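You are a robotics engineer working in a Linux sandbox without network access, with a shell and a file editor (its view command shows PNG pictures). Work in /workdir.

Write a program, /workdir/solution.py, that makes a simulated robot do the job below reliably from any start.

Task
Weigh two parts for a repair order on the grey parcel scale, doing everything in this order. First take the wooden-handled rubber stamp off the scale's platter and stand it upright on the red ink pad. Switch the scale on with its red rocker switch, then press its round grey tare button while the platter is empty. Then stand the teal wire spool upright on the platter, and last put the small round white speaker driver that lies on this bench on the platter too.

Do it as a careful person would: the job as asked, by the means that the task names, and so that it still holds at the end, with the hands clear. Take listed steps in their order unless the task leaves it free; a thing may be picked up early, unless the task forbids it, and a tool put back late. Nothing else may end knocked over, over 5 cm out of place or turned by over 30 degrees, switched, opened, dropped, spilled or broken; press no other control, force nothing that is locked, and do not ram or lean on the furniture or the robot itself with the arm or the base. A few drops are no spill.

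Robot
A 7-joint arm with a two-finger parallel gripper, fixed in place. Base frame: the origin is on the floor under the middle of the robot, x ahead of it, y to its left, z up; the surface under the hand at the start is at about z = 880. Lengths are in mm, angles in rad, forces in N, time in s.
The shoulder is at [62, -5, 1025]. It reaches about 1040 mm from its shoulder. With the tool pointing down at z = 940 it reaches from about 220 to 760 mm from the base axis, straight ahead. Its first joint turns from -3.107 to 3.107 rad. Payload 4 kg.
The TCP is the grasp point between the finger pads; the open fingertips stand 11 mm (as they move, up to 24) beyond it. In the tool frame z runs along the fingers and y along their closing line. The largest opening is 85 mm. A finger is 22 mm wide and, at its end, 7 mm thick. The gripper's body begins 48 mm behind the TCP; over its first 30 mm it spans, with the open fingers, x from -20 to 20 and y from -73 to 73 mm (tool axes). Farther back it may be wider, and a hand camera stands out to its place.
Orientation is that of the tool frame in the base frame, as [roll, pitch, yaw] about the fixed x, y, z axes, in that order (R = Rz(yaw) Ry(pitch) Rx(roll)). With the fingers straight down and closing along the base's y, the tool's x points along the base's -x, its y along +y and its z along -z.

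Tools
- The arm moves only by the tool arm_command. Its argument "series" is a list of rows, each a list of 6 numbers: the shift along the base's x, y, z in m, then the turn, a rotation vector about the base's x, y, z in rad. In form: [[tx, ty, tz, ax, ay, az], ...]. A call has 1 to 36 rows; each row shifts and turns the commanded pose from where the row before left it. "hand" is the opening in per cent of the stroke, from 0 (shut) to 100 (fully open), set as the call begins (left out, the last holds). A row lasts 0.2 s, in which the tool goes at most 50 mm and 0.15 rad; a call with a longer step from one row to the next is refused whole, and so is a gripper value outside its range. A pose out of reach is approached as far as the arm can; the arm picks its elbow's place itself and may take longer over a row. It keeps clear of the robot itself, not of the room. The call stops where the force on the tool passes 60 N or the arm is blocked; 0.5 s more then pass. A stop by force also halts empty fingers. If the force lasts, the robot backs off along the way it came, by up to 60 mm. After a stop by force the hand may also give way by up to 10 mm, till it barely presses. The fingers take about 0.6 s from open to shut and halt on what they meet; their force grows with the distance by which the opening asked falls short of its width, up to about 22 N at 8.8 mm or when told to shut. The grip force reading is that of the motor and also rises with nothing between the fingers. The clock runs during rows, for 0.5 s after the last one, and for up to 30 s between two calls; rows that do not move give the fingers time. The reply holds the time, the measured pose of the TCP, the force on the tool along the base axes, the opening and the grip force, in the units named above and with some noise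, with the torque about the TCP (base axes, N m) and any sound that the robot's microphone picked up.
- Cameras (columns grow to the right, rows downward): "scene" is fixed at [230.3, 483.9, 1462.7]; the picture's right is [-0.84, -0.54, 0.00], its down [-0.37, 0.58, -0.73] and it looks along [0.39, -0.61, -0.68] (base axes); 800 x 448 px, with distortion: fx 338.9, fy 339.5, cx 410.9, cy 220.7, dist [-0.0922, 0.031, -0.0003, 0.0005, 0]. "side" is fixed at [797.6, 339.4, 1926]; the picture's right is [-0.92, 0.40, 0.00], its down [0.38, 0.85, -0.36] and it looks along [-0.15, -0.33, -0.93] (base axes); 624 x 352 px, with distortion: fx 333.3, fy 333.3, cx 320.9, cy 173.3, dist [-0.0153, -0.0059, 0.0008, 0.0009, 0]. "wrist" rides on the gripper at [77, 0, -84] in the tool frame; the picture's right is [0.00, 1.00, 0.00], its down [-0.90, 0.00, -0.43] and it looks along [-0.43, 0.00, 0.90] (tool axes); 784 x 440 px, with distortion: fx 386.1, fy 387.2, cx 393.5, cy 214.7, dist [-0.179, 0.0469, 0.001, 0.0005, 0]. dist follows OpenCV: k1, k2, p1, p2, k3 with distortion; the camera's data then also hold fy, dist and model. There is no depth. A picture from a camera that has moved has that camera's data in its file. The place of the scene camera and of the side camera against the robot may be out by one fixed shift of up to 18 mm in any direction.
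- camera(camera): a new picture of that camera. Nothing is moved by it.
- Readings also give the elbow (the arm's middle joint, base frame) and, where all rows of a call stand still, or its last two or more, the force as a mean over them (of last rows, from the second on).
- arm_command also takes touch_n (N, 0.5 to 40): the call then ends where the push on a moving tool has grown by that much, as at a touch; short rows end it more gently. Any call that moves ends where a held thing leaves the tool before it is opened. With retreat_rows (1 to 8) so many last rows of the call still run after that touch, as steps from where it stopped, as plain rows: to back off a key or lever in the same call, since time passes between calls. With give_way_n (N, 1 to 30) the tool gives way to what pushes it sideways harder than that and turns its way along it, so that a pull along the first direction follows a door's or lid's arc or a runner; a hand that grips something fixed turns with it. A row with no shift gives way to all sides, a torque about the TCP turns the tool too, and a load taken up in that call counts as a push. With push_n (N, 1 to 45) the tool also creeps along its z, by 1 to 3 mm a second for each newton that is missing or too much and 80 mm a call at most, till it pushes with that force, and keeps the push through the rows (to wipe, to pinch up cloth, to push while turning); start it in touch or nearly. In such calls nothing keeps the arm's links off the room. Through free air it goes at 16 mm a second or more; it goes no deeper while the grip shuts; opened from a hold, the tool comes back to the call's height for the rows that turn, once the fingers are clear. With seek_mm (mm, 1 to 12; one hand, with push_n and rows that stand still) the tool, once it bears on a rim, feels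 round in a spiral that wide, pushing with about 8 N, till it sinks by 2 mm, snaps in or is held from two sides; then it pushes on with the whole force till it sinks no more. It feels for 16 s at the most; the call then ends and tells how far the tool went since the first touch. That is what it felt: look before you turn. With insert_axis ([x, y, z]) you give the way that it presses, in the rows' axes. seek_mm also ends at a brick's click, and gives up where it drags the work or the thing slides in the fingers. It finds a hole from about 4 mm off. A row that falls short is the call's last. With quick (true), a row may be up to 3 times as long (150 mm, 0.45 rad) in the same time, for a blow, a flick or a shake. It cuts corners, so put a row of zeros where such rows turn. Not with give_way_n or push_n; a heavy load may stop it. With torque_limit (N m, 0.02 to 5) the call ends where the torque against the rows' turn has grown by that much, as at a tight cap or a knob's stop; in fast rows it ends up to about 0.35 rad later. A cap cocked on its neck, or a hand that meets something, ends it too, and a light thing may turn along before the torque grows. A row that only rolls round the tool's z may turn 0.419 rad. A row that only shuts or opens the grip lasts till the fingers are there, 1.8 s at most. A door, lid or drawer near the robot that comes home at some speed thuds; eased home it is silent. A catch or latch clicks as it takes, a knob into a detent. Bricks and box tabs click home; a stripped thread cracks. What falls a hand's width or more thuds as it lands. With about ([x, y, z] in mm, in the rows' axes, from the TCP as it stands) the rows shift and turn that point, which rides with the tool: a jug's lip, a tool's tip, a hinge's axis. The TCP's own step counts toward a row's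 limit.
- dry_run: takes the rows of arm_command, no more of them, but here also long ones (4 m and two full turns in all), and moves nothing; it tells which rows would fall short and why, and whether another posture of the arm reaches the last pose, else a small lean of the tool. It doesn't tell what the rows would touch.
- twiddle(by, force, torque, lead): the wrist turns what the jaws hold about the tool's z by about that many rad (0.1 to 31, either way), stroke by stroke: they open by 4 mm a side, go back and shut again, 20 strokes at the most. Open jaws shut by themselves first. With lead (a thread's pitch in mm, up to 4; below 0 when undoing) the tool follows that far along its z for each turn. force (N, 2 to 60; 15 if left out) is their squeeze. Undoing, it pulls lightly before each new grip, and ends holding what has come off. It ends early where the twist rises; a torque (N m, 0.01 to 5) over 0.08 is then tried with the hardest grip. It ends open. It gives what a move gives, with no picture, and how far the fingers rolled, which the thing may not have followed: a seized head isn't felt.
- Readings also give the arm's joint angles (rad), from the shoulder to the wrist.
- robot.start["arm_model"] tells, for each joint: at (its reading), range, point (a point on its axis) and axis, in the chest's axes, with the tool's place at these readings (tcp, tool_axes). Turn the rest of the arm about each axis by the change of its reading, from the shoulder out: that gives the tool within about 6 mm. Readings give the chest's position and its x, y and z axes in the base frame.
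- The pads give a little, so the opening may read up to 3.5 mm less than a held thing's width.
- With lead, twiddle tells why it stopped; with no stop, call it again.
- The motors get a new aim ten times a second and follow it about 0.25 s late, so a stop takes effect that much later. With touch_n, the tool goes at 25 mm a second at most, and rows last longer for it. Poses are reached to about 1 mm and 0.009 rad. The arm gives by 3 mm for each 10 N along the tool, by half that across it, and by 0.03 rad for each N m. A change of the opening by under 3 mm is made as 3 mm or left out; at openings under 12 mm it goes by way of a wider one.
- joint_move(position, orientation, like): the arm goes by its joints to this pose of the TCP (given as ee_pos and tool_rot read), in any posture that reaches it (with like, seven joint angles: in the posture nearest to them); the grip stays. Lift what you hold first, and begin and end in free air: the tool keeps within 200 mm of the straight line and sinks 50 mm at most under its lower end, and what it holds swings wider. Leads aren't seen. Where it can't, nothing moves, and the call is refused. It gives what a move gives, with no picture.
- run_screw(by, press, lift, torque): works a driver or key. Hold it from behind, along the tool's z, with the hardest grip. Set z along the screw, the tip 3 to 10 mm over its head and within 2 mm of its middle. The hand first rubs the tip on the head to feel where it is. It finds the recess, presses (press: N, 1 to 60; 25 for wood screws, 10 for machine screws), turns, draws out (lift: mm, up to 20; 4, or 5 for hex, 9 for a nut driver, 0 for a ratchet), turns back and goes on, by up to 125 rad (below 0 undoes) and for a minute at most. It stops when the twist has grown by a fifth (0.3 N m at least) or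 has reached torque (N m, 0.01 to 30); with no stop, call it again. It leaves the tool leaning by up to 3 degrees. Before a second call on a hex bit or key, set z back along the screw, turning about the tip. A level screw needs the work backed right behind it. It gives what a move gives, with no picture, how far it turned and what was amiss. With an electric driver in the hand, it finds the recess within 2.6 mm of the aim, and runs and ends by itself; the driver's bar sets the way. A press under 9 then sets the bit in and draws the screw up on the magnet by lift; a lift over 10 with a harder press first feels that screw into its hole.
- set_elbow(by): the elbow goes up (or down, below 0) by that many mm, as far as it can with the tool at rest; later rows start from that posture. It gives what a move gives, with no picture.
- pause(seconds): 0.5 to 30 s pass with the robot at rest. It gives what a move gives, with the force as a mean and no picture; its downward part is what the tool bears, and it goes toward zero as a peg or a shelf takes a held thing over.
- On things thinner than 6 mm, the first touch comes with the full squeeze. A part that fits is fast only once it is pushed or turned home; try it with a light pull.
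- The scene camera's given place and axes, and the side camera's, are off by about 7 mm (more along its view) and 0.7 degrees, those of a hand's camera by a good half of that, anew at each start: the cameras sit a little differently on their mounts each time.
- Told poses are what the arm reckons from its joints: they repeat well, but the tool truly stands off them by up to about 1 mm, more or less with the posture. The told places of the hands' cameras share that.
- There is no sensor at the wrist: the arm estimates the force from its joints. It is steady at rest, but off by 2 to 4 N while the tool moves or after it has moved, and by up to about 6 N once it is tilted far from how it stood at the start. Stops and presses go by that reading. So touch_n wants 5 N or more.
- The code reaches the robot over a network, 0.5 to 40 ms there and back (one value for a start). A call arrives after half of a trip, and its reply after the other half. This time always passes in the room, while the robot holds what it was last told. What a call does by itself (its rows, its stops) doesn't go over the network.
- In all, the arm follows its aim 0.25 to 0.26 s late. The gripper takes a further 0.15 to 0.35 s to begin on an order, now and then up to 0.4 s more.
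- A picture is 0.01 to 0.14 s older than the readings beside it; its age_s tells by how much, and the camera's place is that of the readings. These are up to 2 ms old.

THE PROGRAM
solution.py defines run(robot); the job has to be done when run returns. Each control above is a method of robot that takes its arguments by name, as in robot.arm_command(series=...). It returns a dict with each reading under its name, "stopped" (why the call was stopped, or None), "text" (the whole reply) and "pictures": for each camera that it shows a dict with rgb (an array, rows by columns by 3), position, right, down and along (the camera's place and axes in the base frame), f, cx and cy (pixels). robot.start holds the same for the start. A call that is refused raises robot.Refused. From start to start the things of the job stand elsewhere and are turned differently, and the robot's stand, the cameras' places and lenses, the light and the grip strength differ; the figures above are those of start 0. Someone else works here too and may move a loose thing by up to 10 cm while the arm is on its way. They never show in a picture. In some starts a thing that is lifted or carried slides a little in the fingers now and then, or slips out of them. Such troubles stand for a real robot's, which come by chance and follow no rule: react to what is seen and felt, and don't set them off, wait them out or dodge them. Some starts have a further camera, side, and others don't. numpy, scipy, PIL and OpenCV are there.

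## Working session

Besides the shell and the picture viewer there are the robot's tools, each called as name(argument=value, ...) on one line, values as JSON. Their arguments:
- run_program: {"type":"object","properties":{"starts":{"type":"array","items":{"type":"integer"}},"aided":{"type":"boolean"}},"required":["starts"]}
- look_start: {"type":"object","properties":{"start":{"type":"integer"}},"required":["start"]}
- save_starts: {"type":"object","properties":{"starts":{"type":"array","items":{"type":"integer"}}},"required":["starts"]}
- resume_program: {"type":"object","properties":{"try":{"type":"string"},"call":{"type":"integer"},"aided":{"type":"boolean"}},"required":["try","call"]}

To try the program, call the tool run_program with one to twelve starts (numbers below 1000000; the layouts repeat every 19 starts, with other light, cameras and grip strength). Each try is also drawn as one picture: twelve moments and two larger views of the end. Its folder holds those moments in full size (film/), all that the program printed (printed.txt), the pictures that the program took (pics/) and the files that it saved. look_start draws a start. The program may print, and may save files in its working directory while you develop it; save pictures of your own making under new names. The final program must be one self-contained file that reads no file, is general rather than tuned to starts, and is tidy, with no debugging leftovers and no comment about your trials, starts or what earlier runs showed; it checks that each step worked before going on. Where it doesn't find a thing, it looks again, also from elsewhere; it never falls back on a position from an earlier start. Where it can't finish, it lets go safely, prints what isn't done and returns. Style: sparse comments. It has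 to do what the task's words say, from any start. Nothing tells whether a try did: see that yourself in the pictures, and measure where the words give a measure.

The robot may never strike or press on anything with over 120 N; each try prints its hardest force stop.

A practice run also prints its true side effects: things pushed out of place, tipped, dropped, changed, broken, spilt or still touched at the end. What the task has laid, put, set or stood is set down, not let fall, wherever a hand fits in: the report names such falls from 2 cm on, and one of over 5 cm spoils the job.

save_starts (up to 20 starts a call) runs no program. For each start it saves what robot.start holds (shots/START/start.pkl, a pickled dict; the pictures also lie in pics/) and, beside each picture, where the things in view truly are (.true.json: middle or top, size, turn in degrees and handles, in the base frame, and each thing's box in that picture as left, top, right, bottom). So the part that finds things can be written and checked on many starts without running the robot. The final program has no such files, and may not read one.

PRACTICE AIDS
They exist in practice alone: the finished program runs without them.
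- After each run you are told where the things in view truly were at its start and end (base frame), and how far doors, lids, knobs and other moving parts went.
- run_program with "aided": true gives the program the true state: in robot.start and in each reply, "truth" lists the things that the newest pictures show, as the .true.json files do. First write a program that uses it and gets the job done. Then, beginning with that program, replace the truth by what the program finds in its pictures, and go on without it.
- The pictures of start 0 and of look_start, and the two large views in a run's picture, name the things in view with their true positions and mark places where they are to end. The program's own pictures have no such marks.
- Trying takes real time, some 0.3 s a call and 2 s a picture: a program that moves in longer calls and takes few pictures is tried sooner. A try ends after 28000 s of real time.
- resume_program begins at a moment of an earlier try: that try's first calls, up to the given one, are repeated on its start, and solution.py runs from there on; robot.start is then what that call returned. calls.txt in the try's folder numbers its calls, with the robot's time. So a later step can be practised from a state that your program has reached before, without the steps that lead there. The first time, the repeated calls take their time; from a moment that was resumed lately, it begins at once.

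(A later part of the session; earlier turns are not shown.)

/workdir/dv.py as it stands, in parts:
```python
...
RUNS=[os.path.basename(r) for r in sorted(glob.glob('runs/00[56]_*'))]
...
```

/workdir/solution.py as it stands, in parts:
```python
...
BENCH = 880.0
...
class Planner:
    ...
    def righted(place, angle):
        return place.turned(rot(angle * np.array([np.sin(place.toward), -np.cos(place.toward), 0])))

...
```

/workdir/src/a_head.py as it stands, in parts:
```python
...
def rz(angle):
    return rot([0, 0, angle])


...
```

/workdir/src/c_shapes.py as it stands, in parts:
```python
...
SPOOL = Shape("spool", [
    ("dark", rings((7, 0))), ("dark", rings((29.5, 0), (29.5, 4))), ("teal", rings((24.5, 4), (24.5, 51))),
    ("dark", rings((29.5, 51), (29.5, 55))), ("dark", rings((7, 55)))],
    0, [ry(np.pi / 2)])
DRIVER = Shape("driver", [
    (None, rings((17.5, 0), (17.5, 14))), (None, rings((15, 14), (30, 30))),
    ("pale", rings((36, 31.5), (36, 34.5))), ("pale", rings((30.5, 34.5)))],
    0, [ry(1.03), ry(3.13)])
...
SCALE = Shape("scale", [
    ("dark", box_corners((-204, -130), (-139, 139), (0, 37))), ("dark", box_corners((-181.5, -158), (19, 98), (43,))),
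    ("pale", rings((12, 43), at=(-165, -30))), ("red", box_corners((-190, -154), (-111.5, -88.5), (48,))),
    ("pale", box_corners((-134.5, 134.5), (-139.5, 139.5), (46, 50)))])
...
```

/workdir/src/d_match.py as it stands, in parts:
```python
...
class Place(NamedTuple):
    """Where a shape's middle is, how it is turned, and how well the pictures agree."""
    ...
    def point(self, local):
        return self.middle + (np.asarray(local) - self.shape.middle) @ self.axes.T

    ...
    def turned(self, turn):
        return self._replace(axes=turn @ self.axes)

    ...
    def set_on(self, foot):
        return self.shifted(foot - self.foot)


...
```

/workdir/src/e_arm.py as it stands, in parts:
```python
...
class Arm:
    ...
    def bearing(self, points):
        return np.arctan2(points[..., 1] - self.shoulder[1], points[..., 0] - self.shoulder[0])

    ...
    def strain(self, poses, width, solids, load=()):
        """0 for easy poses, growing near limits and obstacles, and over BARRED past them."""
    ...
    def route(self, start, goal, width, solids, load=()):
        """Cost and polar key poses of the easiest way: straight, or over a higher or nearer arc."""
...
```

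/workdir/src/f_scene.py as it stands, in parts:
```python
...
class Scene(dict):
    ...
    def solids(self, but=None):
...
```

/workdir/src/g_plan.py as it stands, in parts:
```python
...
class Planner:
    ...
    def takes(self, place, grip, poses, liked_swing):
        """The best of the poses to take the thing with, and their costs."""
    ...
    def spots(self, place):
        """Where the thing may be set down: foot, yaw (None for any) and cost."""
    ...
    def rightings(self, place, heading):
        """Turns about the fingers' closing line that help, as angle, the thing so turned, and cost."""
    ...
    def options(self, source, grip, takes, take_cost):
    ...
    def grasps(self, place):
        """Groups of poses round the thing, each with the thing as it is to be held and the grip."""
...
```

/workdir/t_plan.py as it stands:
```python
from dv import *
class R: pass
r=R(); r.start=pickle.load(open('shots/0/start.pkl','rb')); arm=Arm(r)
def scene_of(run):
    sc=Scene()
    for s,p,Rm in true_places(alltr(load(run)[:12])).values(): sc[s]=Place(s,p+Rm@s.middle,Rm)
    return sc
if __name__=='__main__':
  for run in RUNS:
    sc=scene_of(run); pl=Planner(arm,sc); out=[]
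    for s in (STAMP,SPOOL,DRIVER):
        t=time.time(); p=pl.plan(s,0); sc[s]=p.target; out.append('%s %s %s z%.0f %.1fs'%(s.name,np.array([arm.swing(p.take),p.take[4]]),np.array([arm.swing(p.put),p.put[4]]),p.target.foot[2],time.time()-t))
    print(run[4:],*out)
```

```bash
cd /workdir && cat src/g_plan.py src/h_job.py src/x_log.py
```

```text
# ---------------------------------------------------------------- planning a pick and place

class Grip(NamedTuple):
    height: float  # of the gripped ring over the thing's foot
    width: float
    opening: float
    depth: float  # how far the TCP goes past the ring
    skews: tuple = (0,)  # angles between the hand's heading and the axis of a tipped thing


GRIPS = {STAMP: Grip(61, 31, 62, 0), SPOOL: Grip(53, 59, 85, 8), DRIVER: Grip(33, 72, 85, 5)}
TIPPED_GRIPS = {STAMP: [Grip(61, 31, 50, 0, (0, 0.25, 0.55, 0.9))],
                SPOOL: [Grip(53, 59, 80, 5, (0, 0.2)), Grip(27.5, 55, 80, 0, (np.pi / 2,))],
                DRIVER: [Grip(33, 72, 85, 5, (0, 0.2, 0.4))]}
FACE_DOWN_GRIP = Grip(7, 35, 60, -4, (0, 0.5, 1.0, 1.5))
SWINGS = np.arange(-2, 2.01, 0.125)
DETOUR = 30.0


class Plan(NamedTuple):
    """One pick and place: the thing before and after, and the hand's pose at each."""

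    grip: Grip
    source: Place
    take: np.ndarray
    target: Place
    put: np.ndarray

    @property
    def load(self):
        middle = (self.source.middle - self.take[:3]) @ tool_axes(self.take)
        return [np.r_[middle, self.source.shape.radius - 5, 0, 25]]

    @property
    def lifted(self):
        return backed(self.take, 0, 35)

    @property
    def arrival(self):
        return backed(self.put, 60, 30)


class Planner:
    def __init__(self, arm, scene):
        self.arm, self.scene = arm, scene

    def awkwardness(self, poses, swing=0.0):
        return 0.05 * (self.arm.swing(poses) - swing) ** 2 + 0.6 * (poses[:, 4] - 0.25) ** 2

    def takes(self, place, grip, poses, liked_swing):
        """The best of the poses to take the thing with, and their costs."""
        poses = backed(poses, -grip.depth)
        tips = tip_reach(grip.width) * np.cos(poses[:, 4]) + 12 * abs(np.sin(poses[:, 4]))
        poses[:, 2] = np.maximum(poses[:, 2], place.foot[2] + tips + 3)
        cost = self.awkwardness(poses, liked_swing) + self.arm.worst_strain(
            poses, [(0, 0), (55, 0), (110, 0), (0, 35)], grip.opening, self.scene.solids(place.shape))
        best = [i for i in np.argsort(cost)[:100] if cost[i] < self.arm.BARRED]
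        return poses[best], cost[best]

    def spots(self, place):
        """Where the thing may be set down: foot, yaw (None for any) and cost."""
        scene, shape = self.scene, place.shape
        liked = (-20, 55) if shape is DRIVER else (-20, -50)
        spots = [(scene[SCALE].point((*xy, 50)), None, np.linalg.norm(xy - liked) / 100)
                 for xy in box_corners((-65, -20, 50), (-50, 55))]
        if shape is STAMP:
            spots = [(foot, None, cost + DETOUR) for foot, _, cost in spots[:2]]
            spots.append((scene[PAD].point((0, 0, 14)), scene[PAD].yaw, 0))
        if place.foot[2] < BENCH + 2 and not place.upright:
            spots.append((place.foot, None, DETOUR))
        return spots

    def rightings(self, place, heading):
        """Turns about the fingers' closing line that help, as angle, the thing so turned, and cost."""
        if place.upright:
            return [(0, place, 0)]
        ahead, across, up = place.axes[:, 2] @ rz(heading)
        full = np.arctan2(ahead, up)
        if place.lean > 2.2:
            angles = [(1.5, DETOUR), (-1.5, DETOUR)]
        else:
            angles = [(0, 3 * DETOUR)]
            if abs(across) < 0.35:
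                angles += [(full, 20 * abs(across)), (full - 0.15 * np.sign(full), 2 + 20 * abs(across))]
        return [(angle, place.turned(rz(heading) @ ry(-angle) @ rz(-heading)), cost) for angle, cost in angles]

    def moves(self, place, heading):
        """Ways to move the thing: change of the hand's tilt, change of its heading, where it ends, and cost."""
        for (tilt, righted, penalty), (foot, yaw, cost) in itertools.product(
                self.rightings(place, heading), self.spots(place)):
            if tilt == 0 and not place.upright:
                # Laid down with its top toward the robot, it is easily stood up with the next grasp.
                ideal = self.arm.bearing(foot) + np.pi - place.toward
                turns = [(ideal + off, 3 * abs(off)) for off in np.arange(-3, 3.1, 0.5) if yaw is None]
            elif yaw is None:
                turns = [(turn, 0) for turn in np.arange(16) * np.pi / 8]
            else:
                turns = [(yaw - righted.yaw + half + off, 3 * abs(off)) for half in (0, np.pi) for off in (0, -0.2, 0.2)]
            for turn, skew in turns:
                yield tilt, turn, righted.turned(rz(turn)).set_on(foot), penalty + cost + skew

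    def options(self, source, grip, takes, take_cost):
        solids = self.scene.solids(source.shape)
        for tilt, turn, target, cost in self.moves(source, takes[0, 3]) if len(takes) else ():
            puts = takes + [0, 0, 0, turn, tilt]
            puts[:, :3] = target.middle + (takes[:, :3] - source.middle) @ source.axes @ target.axes.T
            usable = np.flatnonzero(self.arm.strain(puts, grip.opening, ()) < self.arm.BARRED)
            if len(usable) and distance_to(target.points + 20 * UP, solids).min() > 12:
                cost = cost + (take_cost + self.awkwardness(puts))[usable] + self.arm.worst_strain(
                    puts[usable], [(0, 0), (55, 0), (110, 0), (0, 30), (60, 30)], grip.opening, solids)
                best = usable[cost.argmin()]
                yield cost.min(), Plan(grip, source, takes[best], target, puts[best])

    def choose(self, shape, options, start=None):
        arm, solids = self.arm, self.scene.solids(shape)
        for cost, plan in sorted(options, key=lambda option: option[0])[:60]:
            if cost < arm.BARRED and arm.route(plan.lifted if start is None else start, plan.arrival,
                                               plan.grip.width, solids, plan.load)[0] < arm.BARRED:
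                return plan
        raise Trouble(f"the arm has no way to move the {shape.name}")

    def grasps(self, place):
        """Groups of poses round the thing, each with the thing as it is to be held and the grip."""
        arm, shape = self.arm, place.shape
        if place.upright:
            grip = GRIPS[shape]
            yield place, grip, arm.poses_at(place.point((0, 0, grip.height)), SWINGS, np.arange(0, 1.11, 0.05))
            return
        either_end = [place, place._replace(axes=place.axes @ ry(np.pi))] if shape is SPOOL else [place]
        for source, grip in itertools.product(either_end, [FACE_DOWN_GRIP] if place.lean > 2.2 else TIPPED_GRIPS[shape]):
            point = source.point((0, 0, grip.height))
            for skew, half in itertools.product({*grip.skews, *np.negative(grip.skews)}, (0, np.pi)):
                swing = wrap(source.toward + half + skew - arm.bearing(point))
                yield source, grip, arm.poses_at(point, [swing], np.arange(-0.7, 1.3, 0.05))

    def plan(self, shape, liked_swing):
        return self.choose(shape, [
            option for source, grip, poses in self.grasps(self.scene[shape])
            for option in self.options(source, grip, *self.takes(source, grip, poses, liked_swing))])

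    def replan(self, plan):
        """The best ending for a thing that is already in the hand."""
        return self.choose(plan.source.shape, self.options(plan.source, plan.grip, plan.take[None], 0), self.arm.pose)


# ---------------------------------------------------------------- the job

# Poses as bearing, radius, height, swing and tilt.
REST = (0.3, 440, 1260, 0, 0.7)
SURVEY = [(bearing, 540, 1310, 0, 0.95) for bearing in (0.8, 0.55, 0.3, 0.05, -0.2, -0.45)] + [
    (bearing, 480, 1220, swing, 0.5)
    for bearing, swing in zip((-0.45, -0.2, 0.05, 0.3, 0.55, 0.8), (0.7, -0.6, 0.7, -0.7, 0.6, -0.7))]


class Slipped(Trouble):
    """The held thing has left the fingers."""


class Job:
    def __init__(self, robot):
        self.robot, self.arm, self.scene, self.optics = robot, Arm(robot), Scene(), Optics()
        self.planner = Planner(self.arm, self.scene)
        self.carrying = None

    @property
    def held(self):
        return self.carrying and self.carrying.source.shape

    @property
    def load(self):
        return self.carrying.load if self.carrying else ()

    def check_hold(self):
        self.arm.grip(0)
        if self.arm.width < 10:
            self.carrying = None
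            raise Slipped("a part slipped from the fingers")

    def go(self, goal):
        for _ in range(3):
            if self.arm.travel(goal, self.scene.solids(self.held), self.load):
                return
            if self.carrying:
                self.check_hold()
        raise Trouble("the arm was stopped on its way")

    # ------------------------------------------------------------ looking

    def view(self):
        arm, plan = self.arm, self.carrying
        picture = self.robot.camera(camera="wrist")["pictures"]["wrist"]
        view = View(picture, self.optics, arm.position, arm.axes, arm.width)
        if plan:
            view.hide((plan.source.points - plan.take[:3]) @ tool_axes(plan.take) @ arm.axes.T + arm.position, 12)
        return view

    def view_of(self, point, swing, distance):
        """Look at a point from as near to this side and distance as the arm easily can."""
        arm = self.arm
        if self.carrying:
            poses = backed(arm.poses_at(point, SWINGS, [self.carrying.put[4]]), 0.5 * distance, 0.5 * distance)
        else:
            poses = backed(arm.poses_at(point, SWINGS, np.arange(0, 1.01, 0.1)), distance)
        cost = (arm.swing(poses) - swing) ** 2 + (poses[:, 4] - 0.3) ** 2
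        cost += 2 * arm.strain(poses, arm.width, self.scene.solids(self.held), self.load)
        if cost.min() < arm.BARRED:
            self.go(poses[cost.argmin()])
        return self.view()

    def view_all(self):
        spots = sorted(tiles(((350, 850), (-450, 650)), 280), key=self.arm.bearing)
        return [self.view_of(at_height(xy, BENCH), 0, 330) for xy in spots]

    def survey(self):
        arm, scene = self.arm, self.scene
        arm.reposture(arm.from_polar(REST))
        views = []
        for polar in SURVEY:
            self.go(arm.from_polar(polar))
            views.append(self.view())
        balance_colours(views, self.optics)
        calibrate_mount(views, self.optics)
        centre_on_fingers(views, self.optics)
        if not scene.note(scene.find_fixture(SCALE, views)):
            self.seek_scale()
        for shape in (SEALER, PRINTER, CARTON):
            scene.note(scene.find_fixture(shape, views))
        for shape in [shape for shape in LOOSE if not scene.note(scene.find(shape, views))]:
            self.seek(shape)

    def seek_scale(self):
        if not self.scene.note(self.scene.find_fixture(SCALE, self.view_all())):
            raise Trouble("the scale is not to be found")

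    def seek(self, shape, point=None):
        """Find a thing anew: round a point from two sides, else all over the bench."""
        scene = self.scene
        scene.pop(shape, None)
        if point is not None:
            point = at_height(point, scene.support(point) + 30)
            views = [self.view_of(point, swing, 220) for swing in (-0.7, 0.7)]
            self.notice(views, shape)
            if scene.note(scene.find(shape, views, around(point, 210))):
                return
        if not scene.note(scene.find(shape, self.view_all())):
            raise Trouble(f"the {shape.name} is not to be found")

    def notice(self, views, but):
        """Keep track of the other loose things that the views show."""
        scene = self.scene
        for shape in LOOSE:
            if shape in scene and shape not in (but, self.held):
                scene.note(scene.find(shape, views, around(scene[shape].middle, 140), CERTAIN))

    def look_again(self, shape, views):
        """Find a thing near its last known place, or seek it; tell whether the views sufficed."""
        last = self.scene[shape].middle
        if self.scene.note(self.scene.find(shape, views, around(last, 140))):
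            return True
        self.seek(shape, last)
        return False

    # ------------------------------------------------------------ picking and placing

    def approach(self, plan):
        """Bring the open fingers round the thing; give the corrected plan, or None if it is not there."""
        arm, scene, shape = self.arm, self.scene, plan.source.shape
        planned = scene[shape]
        if abs(arm.width - plan.grip.opening) > 4:
            arm.grip(plan.grip.opening)
        self.go(backed(plan.take, 110))
        views = [self.view()]
        self.notice(views, shape)
        if not self.look_again(shape, views) or scene[shape].apart(planned) > 7:
            return None
        arm.line(backed(plan.take, 55))
        if scene.note(scene.find(shape, [self.view()], around(planned.middle, 70))) and scene[shape].apart(planned) < 9:
            shift = scene[shape].middle - planned.middle
            plan = plan._replace(source=plan.source.shifted(shift), take=plan.take + [*shift, 0, 0])
            arm.line(backed(plan.take, 48))
            arm.line(plan.take, 5, touch_n=8)
            if np.linalg.norm(arm.position - plan.take[:3]) < 4:
                return plan
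        arm.line(backed(arm.pose, 60))
        return None

    def set_down(self, pose):
        """Lower the held thing toward a pose till it bears, open, and draw back."""
        arm = self.arm
        for _ in range(2):
            arm.line(backed(pose, 0, -10), 3, touch_n=6)
            if arm.position[2] < pose[2] + 4:
                break
        self.check_hold()
        arm.grip(self.carrying.grip.opening)
        self.carrying = None
        arm.line(backed(arm.pose, 110))

    def carry(self, plan):
        arm, shape = self.arm, plan.source.shape
        self.carrying = plan
        self.check_hold()
        if not arm.line(plan.lifted, 10):
            self.check_hold()
        for _ in range(4):
            self.go(plan.arrival)
            views = [self.view()]
            self.notice(views, PAD)
            if shape is STAMP and plan.target.foot[2] < INK + 2:
                self.look_again(PAD, views)
            plan = self.carrying = self.planner.replan(plan)
            if np.linalg.norm(plan.arrival[:3] - arm.position) < 10 and abs(wrap(plan.put[3] - arm.pose[3])) < 0.3:
                break
        else:
            self.go(plan.arrival)
        if not arm.line(backed(plan.put, 0, 30), 15):
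            self.check_hold()
        self.set_down(plan.put)
        self.scene[shape] = plan.target

    def bring(self, shape):
        """Put a thing where the task wants it, taking it up again if it slips or ends wrongly."""
        arm = self.arm
        for swing in (0, 0.6, -0.6) * 4:
            plan = self.approach(self.planner.plan(shape, swing))
            if plan is None:
                continue
            try:
                self.carry(plan)
            except Slipped:
                lost_at = arm.position
                arm.grip(plan.grip.opening)
                arm.line(backed(arm.pose, 60))
                self.seek(shape, lost_at)
                continue
            views = [self.view()]
            self.notice(views, shape)
            self.look_again(shape, views)
            if self.scene.is_home(shape):
                return
        raise Trouble(f"the {shape.name} could not be put in its place")

    # ------------------------------------------------------------ the scale's controls

    def hover_over(self, control):
        """Bring the shut fingertips over a control; give the pose in which they would touch it."""
        arm, scene = self.arm, self.scene
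        if arm.width > 3:
            arm.grip(0)
        for _ in range(3):
            point = scene[SCALE].point(control)
            poses = backed(arm.poses_at(point, SWINGS, np.arange(0, 0.41, 0.1)), tip_reach(0))
            cost = 0.3 * wrap(poses[:, 3] - scene[SCALE].yaw) ** 2 + 2 * poses[:, 4] ** 2
            cost += arm.worst_strain(poses, [(15,), (60,), (100,)], 0, scene.solids())
            if cost.min() > arm.BARRED:
                break
            pose = poses[cost.argmin()]
            self.go(backed(pose, 90))
            if not scene.note(scene.find_fixture(SCALE, [self.view()], around(scene[SCALE].middle, 100))):
                self.seek_scale()
                continue
            shift = scene[SCALE].point(control) - point
            if np.linalg.norm(shift) < 8:
                return pose + [*shift, 0, 0]
        raise Trouble("the scale's controls cannot be reached")

    def press(self, control, force):
        """Tell whether the control clicked."""
        arm, pose = self.arm, self.hover_over(control)
        arm.line(backed(pose, 12))
        arm.line(backed(pose, -10), 2, touch_n=force)
        clicked = "click" in str(arm.state.get("heard"))
        arm.line(backed(pose, 90))
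        return clicked

    def is_on(self):
        point = self.scene[SCALE].point(DISPLAY)
        return any(self.scene.display_lit(self.view_of(point, swing, 150)) for swing in (0, 0.6))

    def switch_on(self):
        for force in (8, 12, 16):
            self.press(ROCKER, force)
            if self.is_on():
                return
        raise Trouble("the display stays dark")

    def tare(self):
        if not any(self.press(TARE, force) for force in (8, 12, 16)):
            raise Trouble("the tare button does not click")

    # ------------------------------------------------------------ ending

    def check_all(self):
        """Look at every part once more and put right what has been disturbed."""
        scene = self.scene
        for _ in range(3):
            for shape in (DRIVER, SPOOL, STAMP):
                views = [self.view_of(scene[shape].middle, 0, 170)]
                self.notice(views, shape)
                self.look_again(shape, views)
            astray = [shape for shape in (STAMP, SPOOL, DRIVER) if not scene.is_home(shape)]
            if not astray:
                break
            for shape in astray:
                self.bring(shape)
        if not self.is_on():
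            raise Trouble("the scale has gone dark")

    def withdraw(self):
        """Put back whatever is still held and move clear."""
        if self.carrying:
            with contextlib.suppress(Trouble, self.robot.Refused):
                self.go(self.carrying.lifted)
                self.set_down(self.carrying.take)
        with contextlib.suppress(Trouble, self.robot.Refused):
            if self.carrying:
                self.set_down(np.r_[at_height(self.arm.position, BENCH + 30), self.arm.pose[3:]])
            self.go(self.arm.from_polar(REST))


def run(robot):
    job = Job(robot)
    steps = {"survey the bench": job.survey,
             "stand the stamp on the ink pad": lambda: job.bring(STAMP),
             "switch the scale on": job.switch_on,
             "tare the scale": job.tare,
             "stand the spool on the platter": lambda: job.bring(SPOOL),
             "put the driver on the platter": lambda: job.bring(DRIVER),
             "check the result": job.check_all}
    try:
        for name, step in list(steps.items()):
            step()
            del steps[name]
    except (Trouble, robot.Refused) as trouble:
        print(f"Stopped because {trouble}. Not done: {'; '.join(steps)}.")
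    job.withdraw()


import pickle, time, traceback
_run = run
_out = open('out.txt', 'w'); _log = []; _job = [None]
def P(*a): print(*a, file=_out, flush=True)
def fmt(x):
    if isinstance(x, Place): return '%s@%s lean %.2f to %.2f yaw %.2f s %.2f' % (x.shape.name, x.middle.round(1).tolist(), x.lean, x.toward, x.yaw, x.score)
    if isinstance(x, Plan): return 'PLAN %s take %s -> %s put %s' % (fmt(x.source), x.take.round(2).tolist(), fmt(x.target), x.put.round(2).tolist())
    if isinstance(x, Shape): return x.name
    if isinstance(x, np.ndarray): return str(x.round(2).tolist())
    if isinstance(x, list): return '[%d]' % len(x)
    return str(x)
def trace(cls, name, before=False):
    f = getattr(cls, name)
    def g(self, *a):
        if before: P('>', name, *map(fmt, a))
        t = time.process_time(); r = f(self, *a)
        if not before: P('<', name, *[fmt(x) for x in a if not isinstance(x, (Plan, np.ndarray, tuple))], '=', fmt(r), '(%.1fs)' % (time.process_time() - t))
        return r
    setattr(cls, name, g)
for c, n in ((Scene, 'find'), (Scene, 'find_fixture'), (Scene, 'is_home'), (Planner, 'plan'), (Planner, 'replan'), (Job, 'press'), (Job, 'is_on')): trace(c, n)
for n in ('bring', 'seek', 'seek_scale', 'check_all', 'withdraw', 'set_down'): trace(Job, n, True)
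class Proxy:
    def __init__(s, r): s.r = r; s.start = r.start; s.Refused = r.Refused; s.last = r.start
    def __getattr__(s, n):
        def call(**k):
            r = getattr(s.r, n)(**k)
            if n == 'camera':
                _log.append(dict(r, tag='', state={k: v for k, v in s.last.items() if k not in ('truth', 'pictures')})); P('  PIC', len(_log) - 1)
            else:
                s.last = r; rows = k.pop('series', [])
                P('  ', r['time_s'], n[:3], len(rows), k if n == 'arm_command' else '', r['ee_pos'], 'q', np.round(r['joint angles'], 1).tolist(), 'w', r['grip_width'], (r['stopped'] or '')[:60], r.get('heard', ''))
            return r
        return call
_init = Job.__init__
def init(self, r): _init(self, r); _job[0] = self
Job.__init__ = init
def run(robot):
    try: _run(Proxy(robot))
    except Exception as e: P(traceback.format_exc()); print('EXC', repr(e))
    finally:
        pickle.dump(_log, open('log.pkl', 'wb')); np.save('cal.npy', _job[0].optics.offset)
```

```bash
cd /workdir && cat t_plan3.py && cat dv.py && cat t_plan2.py && ls runs
```

```text
from t_plan import *
from multiprocessing import Pool
def job(a):
    run,s,ti=a; s={'stamp':STAMP,'driver':DRIVER}[s]; sc=scene_of(run); pl=Planner(arm,sc); out=''
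    if s is DRIVER: sc[SPOOL]=sc[SPOOL].set_on(sc[SCALE].point((-20,-50,50)))
    foot=sc[SCALE].point((-65,55,50)); S['TIPPED_GRIPS'][s]=[S['TIPPED_GRIPS'][s][0]._replace(skews=(0,0.25))]
    for off in np.arange(-3,3.1,0.5):
        p=Place(s,foot,s.tipped[ti]); p=p.turned(rz(arm.bearing(foot)+np.pi+off-p.toward)).set_on(foot); sc[s]=p
        try: q=pl.plan(s,0); out+='-' if q.target.lean>0.5 else 'b' if s is STAMP and q.target.foot[2]>900 else 'A' if q.target.lean<0.01 else 'a'
        except Trouble: out+='!'
    return '%s %d x%.0f %s'%(s.name,ti,foot[0],out)
with Pool(2) as p:
    for r in p.map(job,[(r,s,ti) for s,ti in(('stamp',0),('stamp',2),('driver',0)) for r in RUNS[::2]],1): print(r)
import pickle,sys,time,glob,numpy as np,cv2,os
from dev import load,pic,tile,proj
from scipy.spatial.transform import Rotation
S={}
exec(''.join(open(f).read() for f in sorted(glob.glob('src/[a-w]_*.py'))),S)
globals().update({k:v for k,v in S.items() if not k.startswith('__')})
def mkview(e,o):
    s=e['state']; return View(pic(e),o,np.array(s['ee_pos']),Rotation.from_euler('xyz',s['tool_rot']).as_matrix(),s['grip_width'])
def survey(run,n=12,cal=True):
    L=load(run); o=Optics(); V=[mkview(e,o) for e in L[:n]]; balance_colours(V,o)
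    f=f'runs/{run}/cal.npy'
    if cal and os.path.exists(f):
        o.offset=np.load(f); [v.refresh() for v in V]
    elif cal:
        calibrate_mount(V,o); centre_on_fingers(V,o); np.save(f,o.offset)
    return L,o,V
def tr(e):
    return {t['name']:t for t in e['truth'] if 'top' in t or t['name']!='ink pad'}
def alltr(L):
    T={}
    for e in L[::-1]: T.update(tr(e))
    return T
def show(rgb): return np.clip(rgb[::-1,::-1,::-1],0,255).astype(np.uint8).copy()
np.set_printoptions(precision=2,suppress=True,linewidth=170)
def true_places(T):
    P={}
    def add(s,c,z,yaw): P[s.name]=(s,at_height(c,z),rz(np.radians(yaw)))
    for n,s in (('rubber stamp',STAMP),('teal wire spool',SPOOL),('small 4 ohm driver',DRIVER)):
        if n in T and T[n]['tilt']<4: add(s,T[n]['centre'],T[n]['foot_top_z'][0],T[n]['yaw'])
    if 'ink pad' in T: add(PAD,T['ink pad']['top'],880,T['ink pad']['yaw'])
    if 'parcel scale platter' in T: add(SCALE,T['parcel scale platter']['top'],880,0)
    if 'blister sealer lever' in T:
        c=np.array(T['blister sealer lever']['centre'])+[-21,141,0]; add(SEALER,c,880,0); add(PRINTER,c+[60,210,0],880,0)
    if 'open gift carton left flap' in T: add(CARTON,np.array(T['open gift carton left flap']['pivot'])-[0,75,0],880,0)
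    return P
def overlay(im,v,s,p,R,col=(0,255,0),k=1):
    for part in np.split(s.points@R.T+p,s.splits):
        u=v.project(part)
        if abs(u).max()<1500: cv2.polylines(im,[cv2.convexHull(((u+.5)*k*16-8).astype(np.int32))],True,col,1,cv2.LINE_AA,4)
RUNS=[os.path.basename(r) for r in sorted(glob.glob('runs/00[56]_*'))]
def crop_fit(v,places,half=60,k=3,out=200):
    u=v.project(places[0].middle); r=max(12,int(half*v.picture['f']/v.distance(places[0].middle)))
    k=out/(2*r); M=np.array([[k,0,out/2-k*u[0]],[0,k,out/2-k*u[1]]],np.float32)
    im=cv2.warpAffine(v.picture['rgb'][...,::-1],M,(out,out),flags=cv2.INTER_CUBIC)
    for p,col in zip(places,((0,255,0),(255,0,255),(255,255,0))):
        for part in np.split(p.points,p.shape.splits):
            w=v.project(part)*k+M[:,2]
            if abs(w).max()<3000: cv2.polylines(im,[cv2.convexHull((w*16).astype(np.int32))],True,col,1,cv2.LINE_AA,4)
    return im
from t_plan import *
from multiprocessing import Pool
def righted(p,a): return p.turned(rot(a*np.array([np.sin(p.toward),-np.cos(p.toward),0])))
def job(k):
    rng=np.random.default_rng(k); run=RUNS[k%12]; sc=scene_of(run); pl=Planner(arm,sc)
    s=(STAMP,SPOOL,DRIVER,STAMP)[(k//12)%4]
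    home=sc[PAD].point((0,0,14)) if s is STAMP else sc[SCALE].point((-20,0,50))
    if s is not STAMP: sc[STAMP]=Place(STAMP,home,sc[PAD].axes).set_on(sc[PAD].point((0,0,14)))
    if s is DRIVER: sc[SPOOL]=sc[SPOOL].set_on(sc[SCALE].point((-20,-50,50)))
    while 1:
        xy=sc[s].middle+rng.uniform(0,1)*(home-sc[s].middle)+rng.normal(0,25,3)
        ti=rng.choice(len(s.tipped),p={'stamp':[.7,.15,.15],'spool':[1],'driver':[.75,.25]}[s.name])
        p=Place(s,xy,rz(rng.uniform(0,7))@s.tipped[ti]).set_on(at_height(xy,sc.support(xy)))
        if distance_to(p.points+4*UP,sc.solids(s)).min()>0: break
    sc[s]=p; out=[]; t=time.time()
    for i in range(4):
        try: q=pl.plan(s,0)
        except Trouble:
            out+=['takes %d gap %.0f'%(sum(len(pl.takes(*g,0)[0]) for g in pl.grasps(sc[s])),min(distance_to(sc[s].points*[1,1,0]+[0,0,1000],[np.r_[b[:2],1000,b[3:5],900,b[6:]]]).min() for b in sc.solids(s) if b[2]+b[5]>sc[s].foot[2]+3)),'FAIL']; break
        out.append('(%.1f %.2f>%.1f %.2f l%.1f z%.0f)'%(arm.swing(q.take),q.take[4],arm.swing(q.put),q.put[4],q.target.lean,q.target.foot[2]))
        sc[s]=q.target
        if 0.01<q.target.lean<0.45: sc[s]=righted(q.target,q.target.lean).set_on(q.target.foot)
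        if s is DRIVER and 1.2<q.target.lean<2: sc[s]=righted(q.target,q.target.lean-1.03).set_on(q.target.foot)
        if sc.is_home(s): break
    else: out.append('LOOP')
    return k,s.name,p.foot.round(),round(p.lean,2),round(wrap(p.toward-arm.bearing(p.middle)),1),out,round(time.time()-t)
with Pool(2) as p: R=p.map(job,eval(sys.argv[1]),1)
import collections
print(collections.Counter((r[1],r[5][-1] if r[5][-1] in('FAIL','LOOP') else len(r[5])) for r in R)); print('tmax',max(r[-1] for r in R))
for r in R:
    if r[5][-1] in('FAIL','LOOP') or len(r[5])>2: print(*r)
002_start0
003_start0
004_start0
004_start1
004_start2
004_start3
004_start4
004_start5
004_start6
004_start7
004_start8
004_start9
005_start10
005_start13
005_start17
005_start2
006_start20
006_start22
006_start24
006_start28
006_start31
006_start33
006_start34
006_start35
007_start38
007_start42
```

```bash
cd /workdir && cat t_plan.py && cat > t_plan4.py <<'E'
from t_plan import *
run=RUNS[::2][4]; print(run); sc=scene_of(run); pl=Planner(arm,sc)
s=DRIVER
sc[SPOOL]=sc[SPOOL].set_on(sc[SCALE].point((-20,-50,50)))
for k,p in sc.items(): print(k.name,p.middle,p.yaw)
foot=sc[SCALE].point((-65,55,50))
for off in (0,0.5,-1,1):
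    p=Place(s,foot,s.tipped[0]); p=p.turned(rz(arm.bearing(foot)+np.pi+off-p.toward)).set_on(foot); sc[s]=p
    n=0;opts=[]
    for source,grip,poses in pl.grasps(p):
        t=pl.takes(source,grip,poses,0); n+=len(t[0]); opts+=list(pl.options(source,grip,*t))
    opts.sort(key=lambda o:o[0])
    print(off,n,len(opts),[round(o[0],1) for o in opts[:6]])
    for c,plan in opts[:3]:
        print('  ',plan.take,plan.put,arm.route(plan.lifted,plan.arrival,plan.grip.width,sc.solids(s),plan.load)[0], arm.strain(plan.lifted,plan.grip.width,sc.solids(s),plan.load), arm.strain(plan.arrival,plan.grip.width,sc.solids(s),plan.load))
E
python t_plan4.py
```

```text
from dv import *
class R: pass
r=R(); r.start=pickle.load(open('shots/0/start.pkl','rb')); arm=Arm(r)
def scene_of(run):
    sc=Scene()
    for s,p,Rm in true_places(alltr(load(run)[:12])).values(): sc[s]=Place(s,p+Rm@s.middle,Rm)
    return sc
if __name__=='__main__':
  for run in RUNS:
    sc=scene_of(run); pl=Planner(arm,sc); out=[]
    for s in (STAMP,SPOOL,DRIVER):
        t=time.time(); p=pl.plan(s,0); sc[s]=p.target; out.append('%s %s %s z%.0f %.1fs'%(s.name,np.array([arm.swing(p.take),p.take[4]]),np.array([arm.swing(p.put),p.put[4]]),p.target.foot[2],time.time()-t))
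    print(run[4:],*out)
006_start31
stamp [ 607. -192.  969.] 2.9321531433504737
spool [ 665.  -311.   957.5] 1.5707963267948966
driver [430.   382.   897.25] 0.9773843811168246
ink pad [675.82  22.8  887.  ] 0.5061454830783556
scale [ 650.25 -261.    905.  ] 0.0
sealer [882.  280.  904.5] 0.0
printer [920.  617.  954.5] 0.0
carton [ 620.  -500.   966.5] 0.0
0 0 0 []
0.5 0 0 []
-1 0 0 []
1 0 0 []
```

```bash
cd /workdir && python - <<'E'
import re
p='src/g_plan.py'; s=open(p).read()
s=s.replace('''    def spots(self, place):
        """Where the thing may be set down: foot, yaw (None for any) and cost."""''','''    def spots(self, place, righted):
        """Where the thing may be set down: foot, yaw (None for any) and cost."""''')
s=s.replace('''        if place.foot[2] < BENCH + 2 and not place.upright:
''','''        if righted and place.foot[2] < BENCH + 2:
''')
s=s.replace('''        for (tilt, righted, penalty), (foot, yaw, cost) in itertools.product(
                self.rightings(place, heading), self.spots(place)):
            if tilt == 0 and not place.upright:
                # Laid down with its top toward the robot, it is easily stood up with the next grasp.
                ideal = self.arm.bearing(foot) + np.pi - place.toward
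                turns = [(ideal + off, 3 * abs(off)) for off in np.arange(-3, 3.1, 0.5) if yaw is None]
            elif yaw is None:
                turns = [(turn, 0) for turn in np.arange(16) * np.pi / 8]
            else:
                turns = [(yaw - righted.yaw + half + off, 3 * abs(off)) for half in (0, np.pi) for off in (0, -0.2, 0.2)]
            for turn, skew in turns:
                yield tilt, turn, righted.turned(rz(turn)).set_on(foot), penalty + cost + skew
''','''        for tilt, righted, penalty in self.rightings(place, heading):
            for foot, yaw, cost in self.spots(place, tilt != 0):
                if tilt == 0 and not place.upright:
                    # Laid down with its top toward the robot, it is easily stood up with the next grasp.
                    ideal = self.arm.bearing(foot) + np.pi - place.toward
                    turns = [(ideal, off) for off in np.arange(-3, 3.1, 0.5) if yaw is None]
                elif yaw is None:
                    turns = [(ideal, 0) for ideal in np.arange(16) * np.pi / 8]
                else:
                    turns = itertools.product((yaw - righted.yaw, yaw - righted.yaw + np.pi), (0, -0.2, 0.2))
                for ideal, off in turns:
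                    target = righted.turned(rz(ideal + off)).set_on(foot)
                    yield tilt, ideal + off, target, penalty + cost + 3 * abs(off)
''')
open(p,'w').write(s)
E
python t_plan.py && cat src/[a-w]_*.py src/x_log.py > solution.py
```

```text
start10 stamp [0.25 0.25] [-0.28  0.25] z894 0.4s spool [-0.12  0.25] [0.06 0.25] z930 0.8s driver [-0.37  0.6 ] [-0.49  0.6 ] z930 0.5s
start13 stamp [0.25 0.35] [-0.17  0.35] z894 0.4s spool [-0.37  0.4 ] [-0.29  0.4 ] z930 0.7s driver [0.12 0.35] [-0.27  0.35] z930 0.5s
start17 stamp [-0.38  0.4 ] [-0.38  0.4 ] z894 0.4s spool [0.12 0.35] [-0.18  0.35] z930 0.7s driver [0.  0.3] [-0.26  0.3 ] z930 0.5s
start2 stamp [0.38 0.55] [0.52 0.55] z894 0.4s spool [0.  0.3] [-0.08  0.3 ] z930 0.6s driver [0.37 0.65] [-0.53  0.65] z930 0.3s
start20 stamp [0.38 0.35] [-1.04  0.35] z894 0.5s spool [0.5  0.25] [-0.17  0.25] z930 0.9s driver [0.12 0.25] [-0.53  0.25] z930 0.5s
start22 stamp [0.75 0.25] [-0.65  0.25] z894 0.5s spool [-0.12  0.25] [0.01 0.25] z930 0.9s driver [0.  0.3] [-0.28  0.3 ] z930 0.6s
start24 stamp [-0.25  0.45] [0.22 0.45] z894 0.4s spool [0.   0.25] [-0.09  0.25] z930 0.8s driver [0.   0.25] [-0.25  0.25] z930 0.5s
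start28 stamp [0.  0.2] [-0.02  0.2 ] z894 0.4s spool [0.12 0.25] [-0.01  0.25] z930 0.9s driver [0.   0.25] [-0.52  0.25] z930 0.6s
start31 stamp [-0.25  0.25] [0.14 0.25] z894 0.4s spool [0.5  0.45] [-0.33  0.45] z930 0.8s driver [-0.12  0.25] [-0.17  0.25] z930 0.5s
start33 stamp [0.25 0.25] [-0.29  0.25] z894 0.5s spool [0.   0.25] [-0.12  0.25] z930 0.9s driver [0.12 0.35] [-0.31  0.35] z930 0.6s
start34 stamp [0.   0.35] [0.21 0.35] z894 0.4s spool [0.   0.25] [0.02 0.25] z930 0.9s driver [-0.25  0.25] [-0.55  0.25] z930 0.5s
start35 stamp [-0.38  0.25] [0.32 0.25] z894 0.5s spool [0.37 0.25] [0.01 0.25] z930 0.9s driver [-0.25  0.25] [-0.39  0.25] z930 0.5s
```

run_program(starts=[20,31,33])

```text
start 20: the program ran to its end; ended at 175 s after 98 calls; force stops 0; side effects: none; picture: runs/008_start20/film.png
truly, at the start (base frame, mm): rubber stamp middle [770.0, -123.0, 969.0], turned 156.0 degrees; ink pad top [611.0, 211.0, 894.0], turned -74.0 degrees; parcel scale power switch middle [513.0, -132.0, 926.0], turned to -7.0 degrees (shut -7.0, open 7.0); parcel scale tare button middle [520.0, -62.0, 928.0], slid to -0.0 (shut 0.0, open 4.0); teal wire spool middle [503.0, 173.0, 907.0], turned -169.0 degrees; parcel scale platter top [685.0, -32.0, 930.0], turned -90.0 degrees; small 4 ohm driver middle [663.0, 382.0, 897.0], turned -73.0 degrees; ink pad middle [646.0, 221.0, 888.0], turned -74.0 degrees; spike blister pack middle [500.0, 520.0, 888.0], turned -96.0 degrees; blister sealer lever middle [821.0, 224.0, 1196.0], turned to -0.0 degrees (shut 0.0, open 75.0)
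truly, at the end (base frame, mm): rubber stamp middle [610.0, 210.0, 933.0], turned 107.0 degrees; ink pad top [611.0, 211.0, 894.0], turned -74.0 degrees; parcel scale power switch middle [513.0, -132.0, 926.0], turned to 7.0 degrees (shut -7.0, open 7.0); parcel scale tare button middle [520.0, -62.0, 928.0], slid to -0.0 (shut 0.0, open 4.0); teal wire spool middle [666.0, -82.0, 957.0], turned 123.0 degrees; parcel scale platter top [685.0, -32.0, 930.0], turned -90.0 degrees; small 4 ohm driver middle [666.0, 24.0, 947.0], turned -140.0 degrees; blister sealer lever middle [821.0, 224.0, 1196.0], turned to -0.0 degrees (shut 0.0, open 75.0); ink pad middle [646.0, 221.0, 888.0], turned -74.0 degrees; parcel scale middle [650.0, -32.0, 905.0], turned -90.0 degrees; blister sealer ram middle [830.0, 280.0, 1028.0], slid to -0.0 (shut 0.0, open 52.0)
truly, parts that move: parcel scale power switch turns from -7 (shut) to 7 (open) degrees: -7 at the start, -7 to 7 on the way, 7 at the end; parcel scale tare button slides from 0 (shut) to 4 (open) mm: -0 at the start, -0 to 3.4 on the way, -0 at the end; blister sealer lever turns from 0 (shut) to 75 (open) degrees: -0 at the start, -0 to -0 on the way, -0 at the end; blister sealer ram slides from 0 (shut) to 52 (open) mm: -0 at the start, -0 to -0 on the way, -0 at the end; open gift carton left flap turns from 0 (shut) to 150 (open) degrees: 125 at the start, 125 to 125 on the way, 125 at the end; blister sealer power switch turns from -7 (shut) to 7 (open) degrees: -7 at the start, -7 to -7 on the way, -7 at the end; tag printer power switch turns from -7 (shut) to 7 (open) degrees: -7 at the start, -7 to -7 on the way, -7 at the end; tag printer print button slides from 0 (shut) to 4 (open) mm: -0 at the start,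 -0 to -0 on the way, -0 at the end

start 31: the program ran to its end; ended at 241 s after 129 calls; force stops 0; side effects: spool tipped; spool was dropped, not set down; teal wire spool was let fall 8 cm into its place; picture: runs/008_start31/film.png
truly, at the start (base frame, mm): rubber stamp middle [607.0, -192.0, 969.0], turned 168.0 degrees; ink pad top [694.0, -10.0, 894.0], turned 29.0 degrees; parcel scale power switch middle [513.0, -361.0, 926.0], turned to -7.0 degrees (shut -7.0, open 7.0); parcel scale tare button middle [520.0, -291.0, 928.0], slid to -0.0 (shut 0.0, open 4.0); teal wire spool middle [430.0, 283.0, 907.0], turned 90.0 degrees; parcel scale platter top [685.0, -261.0, 930.0], turned -90.0 degrees; small 4 ohm driver middle [430.0, 382.0, 897.0], turned 56.0 degrees; open gift carton left flap middle [620.0, -404.0, 1022.0], turned to 125.0 degrees (shut 0.0, open 150.0); parcel scale middle [650.0, -261.0, 905.0], turned -90.0 degrees; open gift carton middle [620.0, -500.0, 935.0], turned -90.0 degrees; open gift carton right flap middle [620.0, -596.0, 1022.0], turned to 125.0 degrees (shut 0.0, open 150.0)
truly, at the end (base frame, mm): rubber stamp middle [694.0, -13.0, 933.0], turned -149.0 degrees; ink pad top [694.0, -10.0, 894.0], turned 29.0 degrees; parcel scale power switch middle [513.0, -361.0, 926.0], turned to 7.0 degrees (shut -7.0, open 7.0); parcel scale tare button middle [520.0, -291.0, 928.0], slid to -0.0 (shut 0.0, open 4.0); teal wire spool middle [584.0, -86.0, 910.0], turned 0.0 degrees; parcel scale platter top [685.0, -261.0, 930.0], turned -90.0 degrees; small 4 ohm driver middle [430.0, 382.0, 897.0], turned 56.0 degrees; blister sealer lever middle [821.0, 224.0, 1196.0], turned to -0.0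 degrees (shut 0.0, open 75.0); ink pad middle [676.0, 21.0, 888.0], turned 29.0 degrees; blister sealer ram middle [830.0, 280.0, 1028.0], slid to -0.0 (shut 0.0, open 52.0)
truly, parts that move: parcel scale power switch turns from -7 (shut) to 7 (open) degrees: -7 at the start, -7 to 7 on the way, 7 at the end; parcel scale tare button slides from 0 (shut) to 4 (open) mm: -0 at the start, -0 to 3.3 on the way, -0 at the end; open gift carton left flap turns from 0 (shut) to 150 (open) degrees: 125 at the start, 125 to 125 on the way, 125 at the end; open gift carton right flap turns from 0 (shut) to 150 (open) degrees: 125 at the start, 125 to 125 on the way, 125 at the end; blister sealer lever turns from 0 (shut) to 75 (open) degrees: -0 at the start, -0 to -0 on the way, -0 at the end; blister sealer ram slides from 0 (shut) to 52 (open) mm: -0 at the start, -0 to -0 on the way, -0 at the end; blister sealer power switch turns from -7 (shut) to 7 (open) degrees: -7 at the start, -7 to -7 on the way, -7 at the end
Stopped because the spool could not be put in its place. Not done: stand the spool on the platter; put the driver on the platter; check the result.

start 33: the program ran to its end; ended at 199 s after 114 calls; force stops 0; side effects: none; picture: runs/008_start33/film.png
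truly, at the start (base frame, mm): rubber stamp middle [604.0, -215.0, 969.0], turned 21.0 degrees; ink pad top [556.0, 205.0, 894.0], turned -146.0 degrees; parcel scale power switch middle [458.0, -220.0, 926.0], turned to -7.0 degrees (shut -7.0, open 7.0); parcel scale tare button middle [465.0, -150.0, 928.0], slid to -0.0 (shut 0.0, open 4.0); teal wire spool middle [437.0, 144.0, 907.0], turned -82.0 degrees; parcel scale platter top [630.0, -120.0, 930.0], turned -90.0 degrees; small 4 ohm driver middle [675.0, 441.0, 897.0], turned 105.0 degrees; open gift carton left flap middle [620.0, -404.0, 1022.0], turned to 125.0 degrees (shut 0.0, open 150.0); parcel scale middle [595.0, -120.0, 905.0], turned -90.0 degrees
truly, at the end (base frame, mm): rubber stamp middle [554.0, 207.0, 933.0], turned 34.0 degrees; ink pad top [556.0, 205.0, 894.0], turned -146.0 degrees; parcel scale power switch middle [458.0, -220.0, 926.0], turned to 7.0 degrees (shut -7.0, open 7.0); parcel scale tare button middle [465.0, -150.0, 928.0], slid to -0.0 (shut 0.0, open 4.0); teal wire spool middle [610.0, -169.0, 957.0], turned -128.0 degrees; parcel scale platter top [630.0, -120.0, 930.0], turned -90.0 degrees; small 4 ohm driver middle [612.0, -64.0, 947.0], turned 33.0 degrees; blister sealer lever middle [821.0, 224.0, 1196.0], turned to -0.0 degrees (shut 0.0, open 75.0); ink pad middle [576.0, 175.0, 888.0], turned -146.0 degrees; blister sealer ram middle [830.0, 280.0, 1028.0], slid to -0.0 (shut 0.0, open 52.0); parcel scale middle [595.0, -120.0, 905.0], turned -90.0 degrees
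truly, parts that move: parcel scale power switch turns from -7 (shut) to 7 (open) degrees: -7 at the start, -7 to 7 on the way, 7 at the end; parcel scale tare button slides from 0 (shut) to 4 (open) mm: -0 at the start, -0 to 3.4 on the way, -0 at the end; open gift carton left flap turns from 0 (shut) to 150 (open) degrees: 125 at the start, 125 to 125 on the way, 125 at the end; blister sealer lever turns from 0 (shut) to 75 (open) degrees: -0 at the start, -0 to -0 on the way, -0 at the end; blister sealer ram slides from 0 (shut) to 52 (open) mm: -0 at the start, -0 to -0 on the way, -0 at the end; open gift carton right flap turns from 0 (shut) to 150 (open) degrees: 125 at the start, 125 to 125 on the way, 125 at the end; blister sealer power switch turns from -7 (shut) to 7 (open) degrees: -7 at the start, -7 to -7 on the way, -7 at the end; tag printer power switch turns from -7 (shut) to 7 (open) degrees: -7 at the start, -7 to -7 on the way, -7 at the end
```

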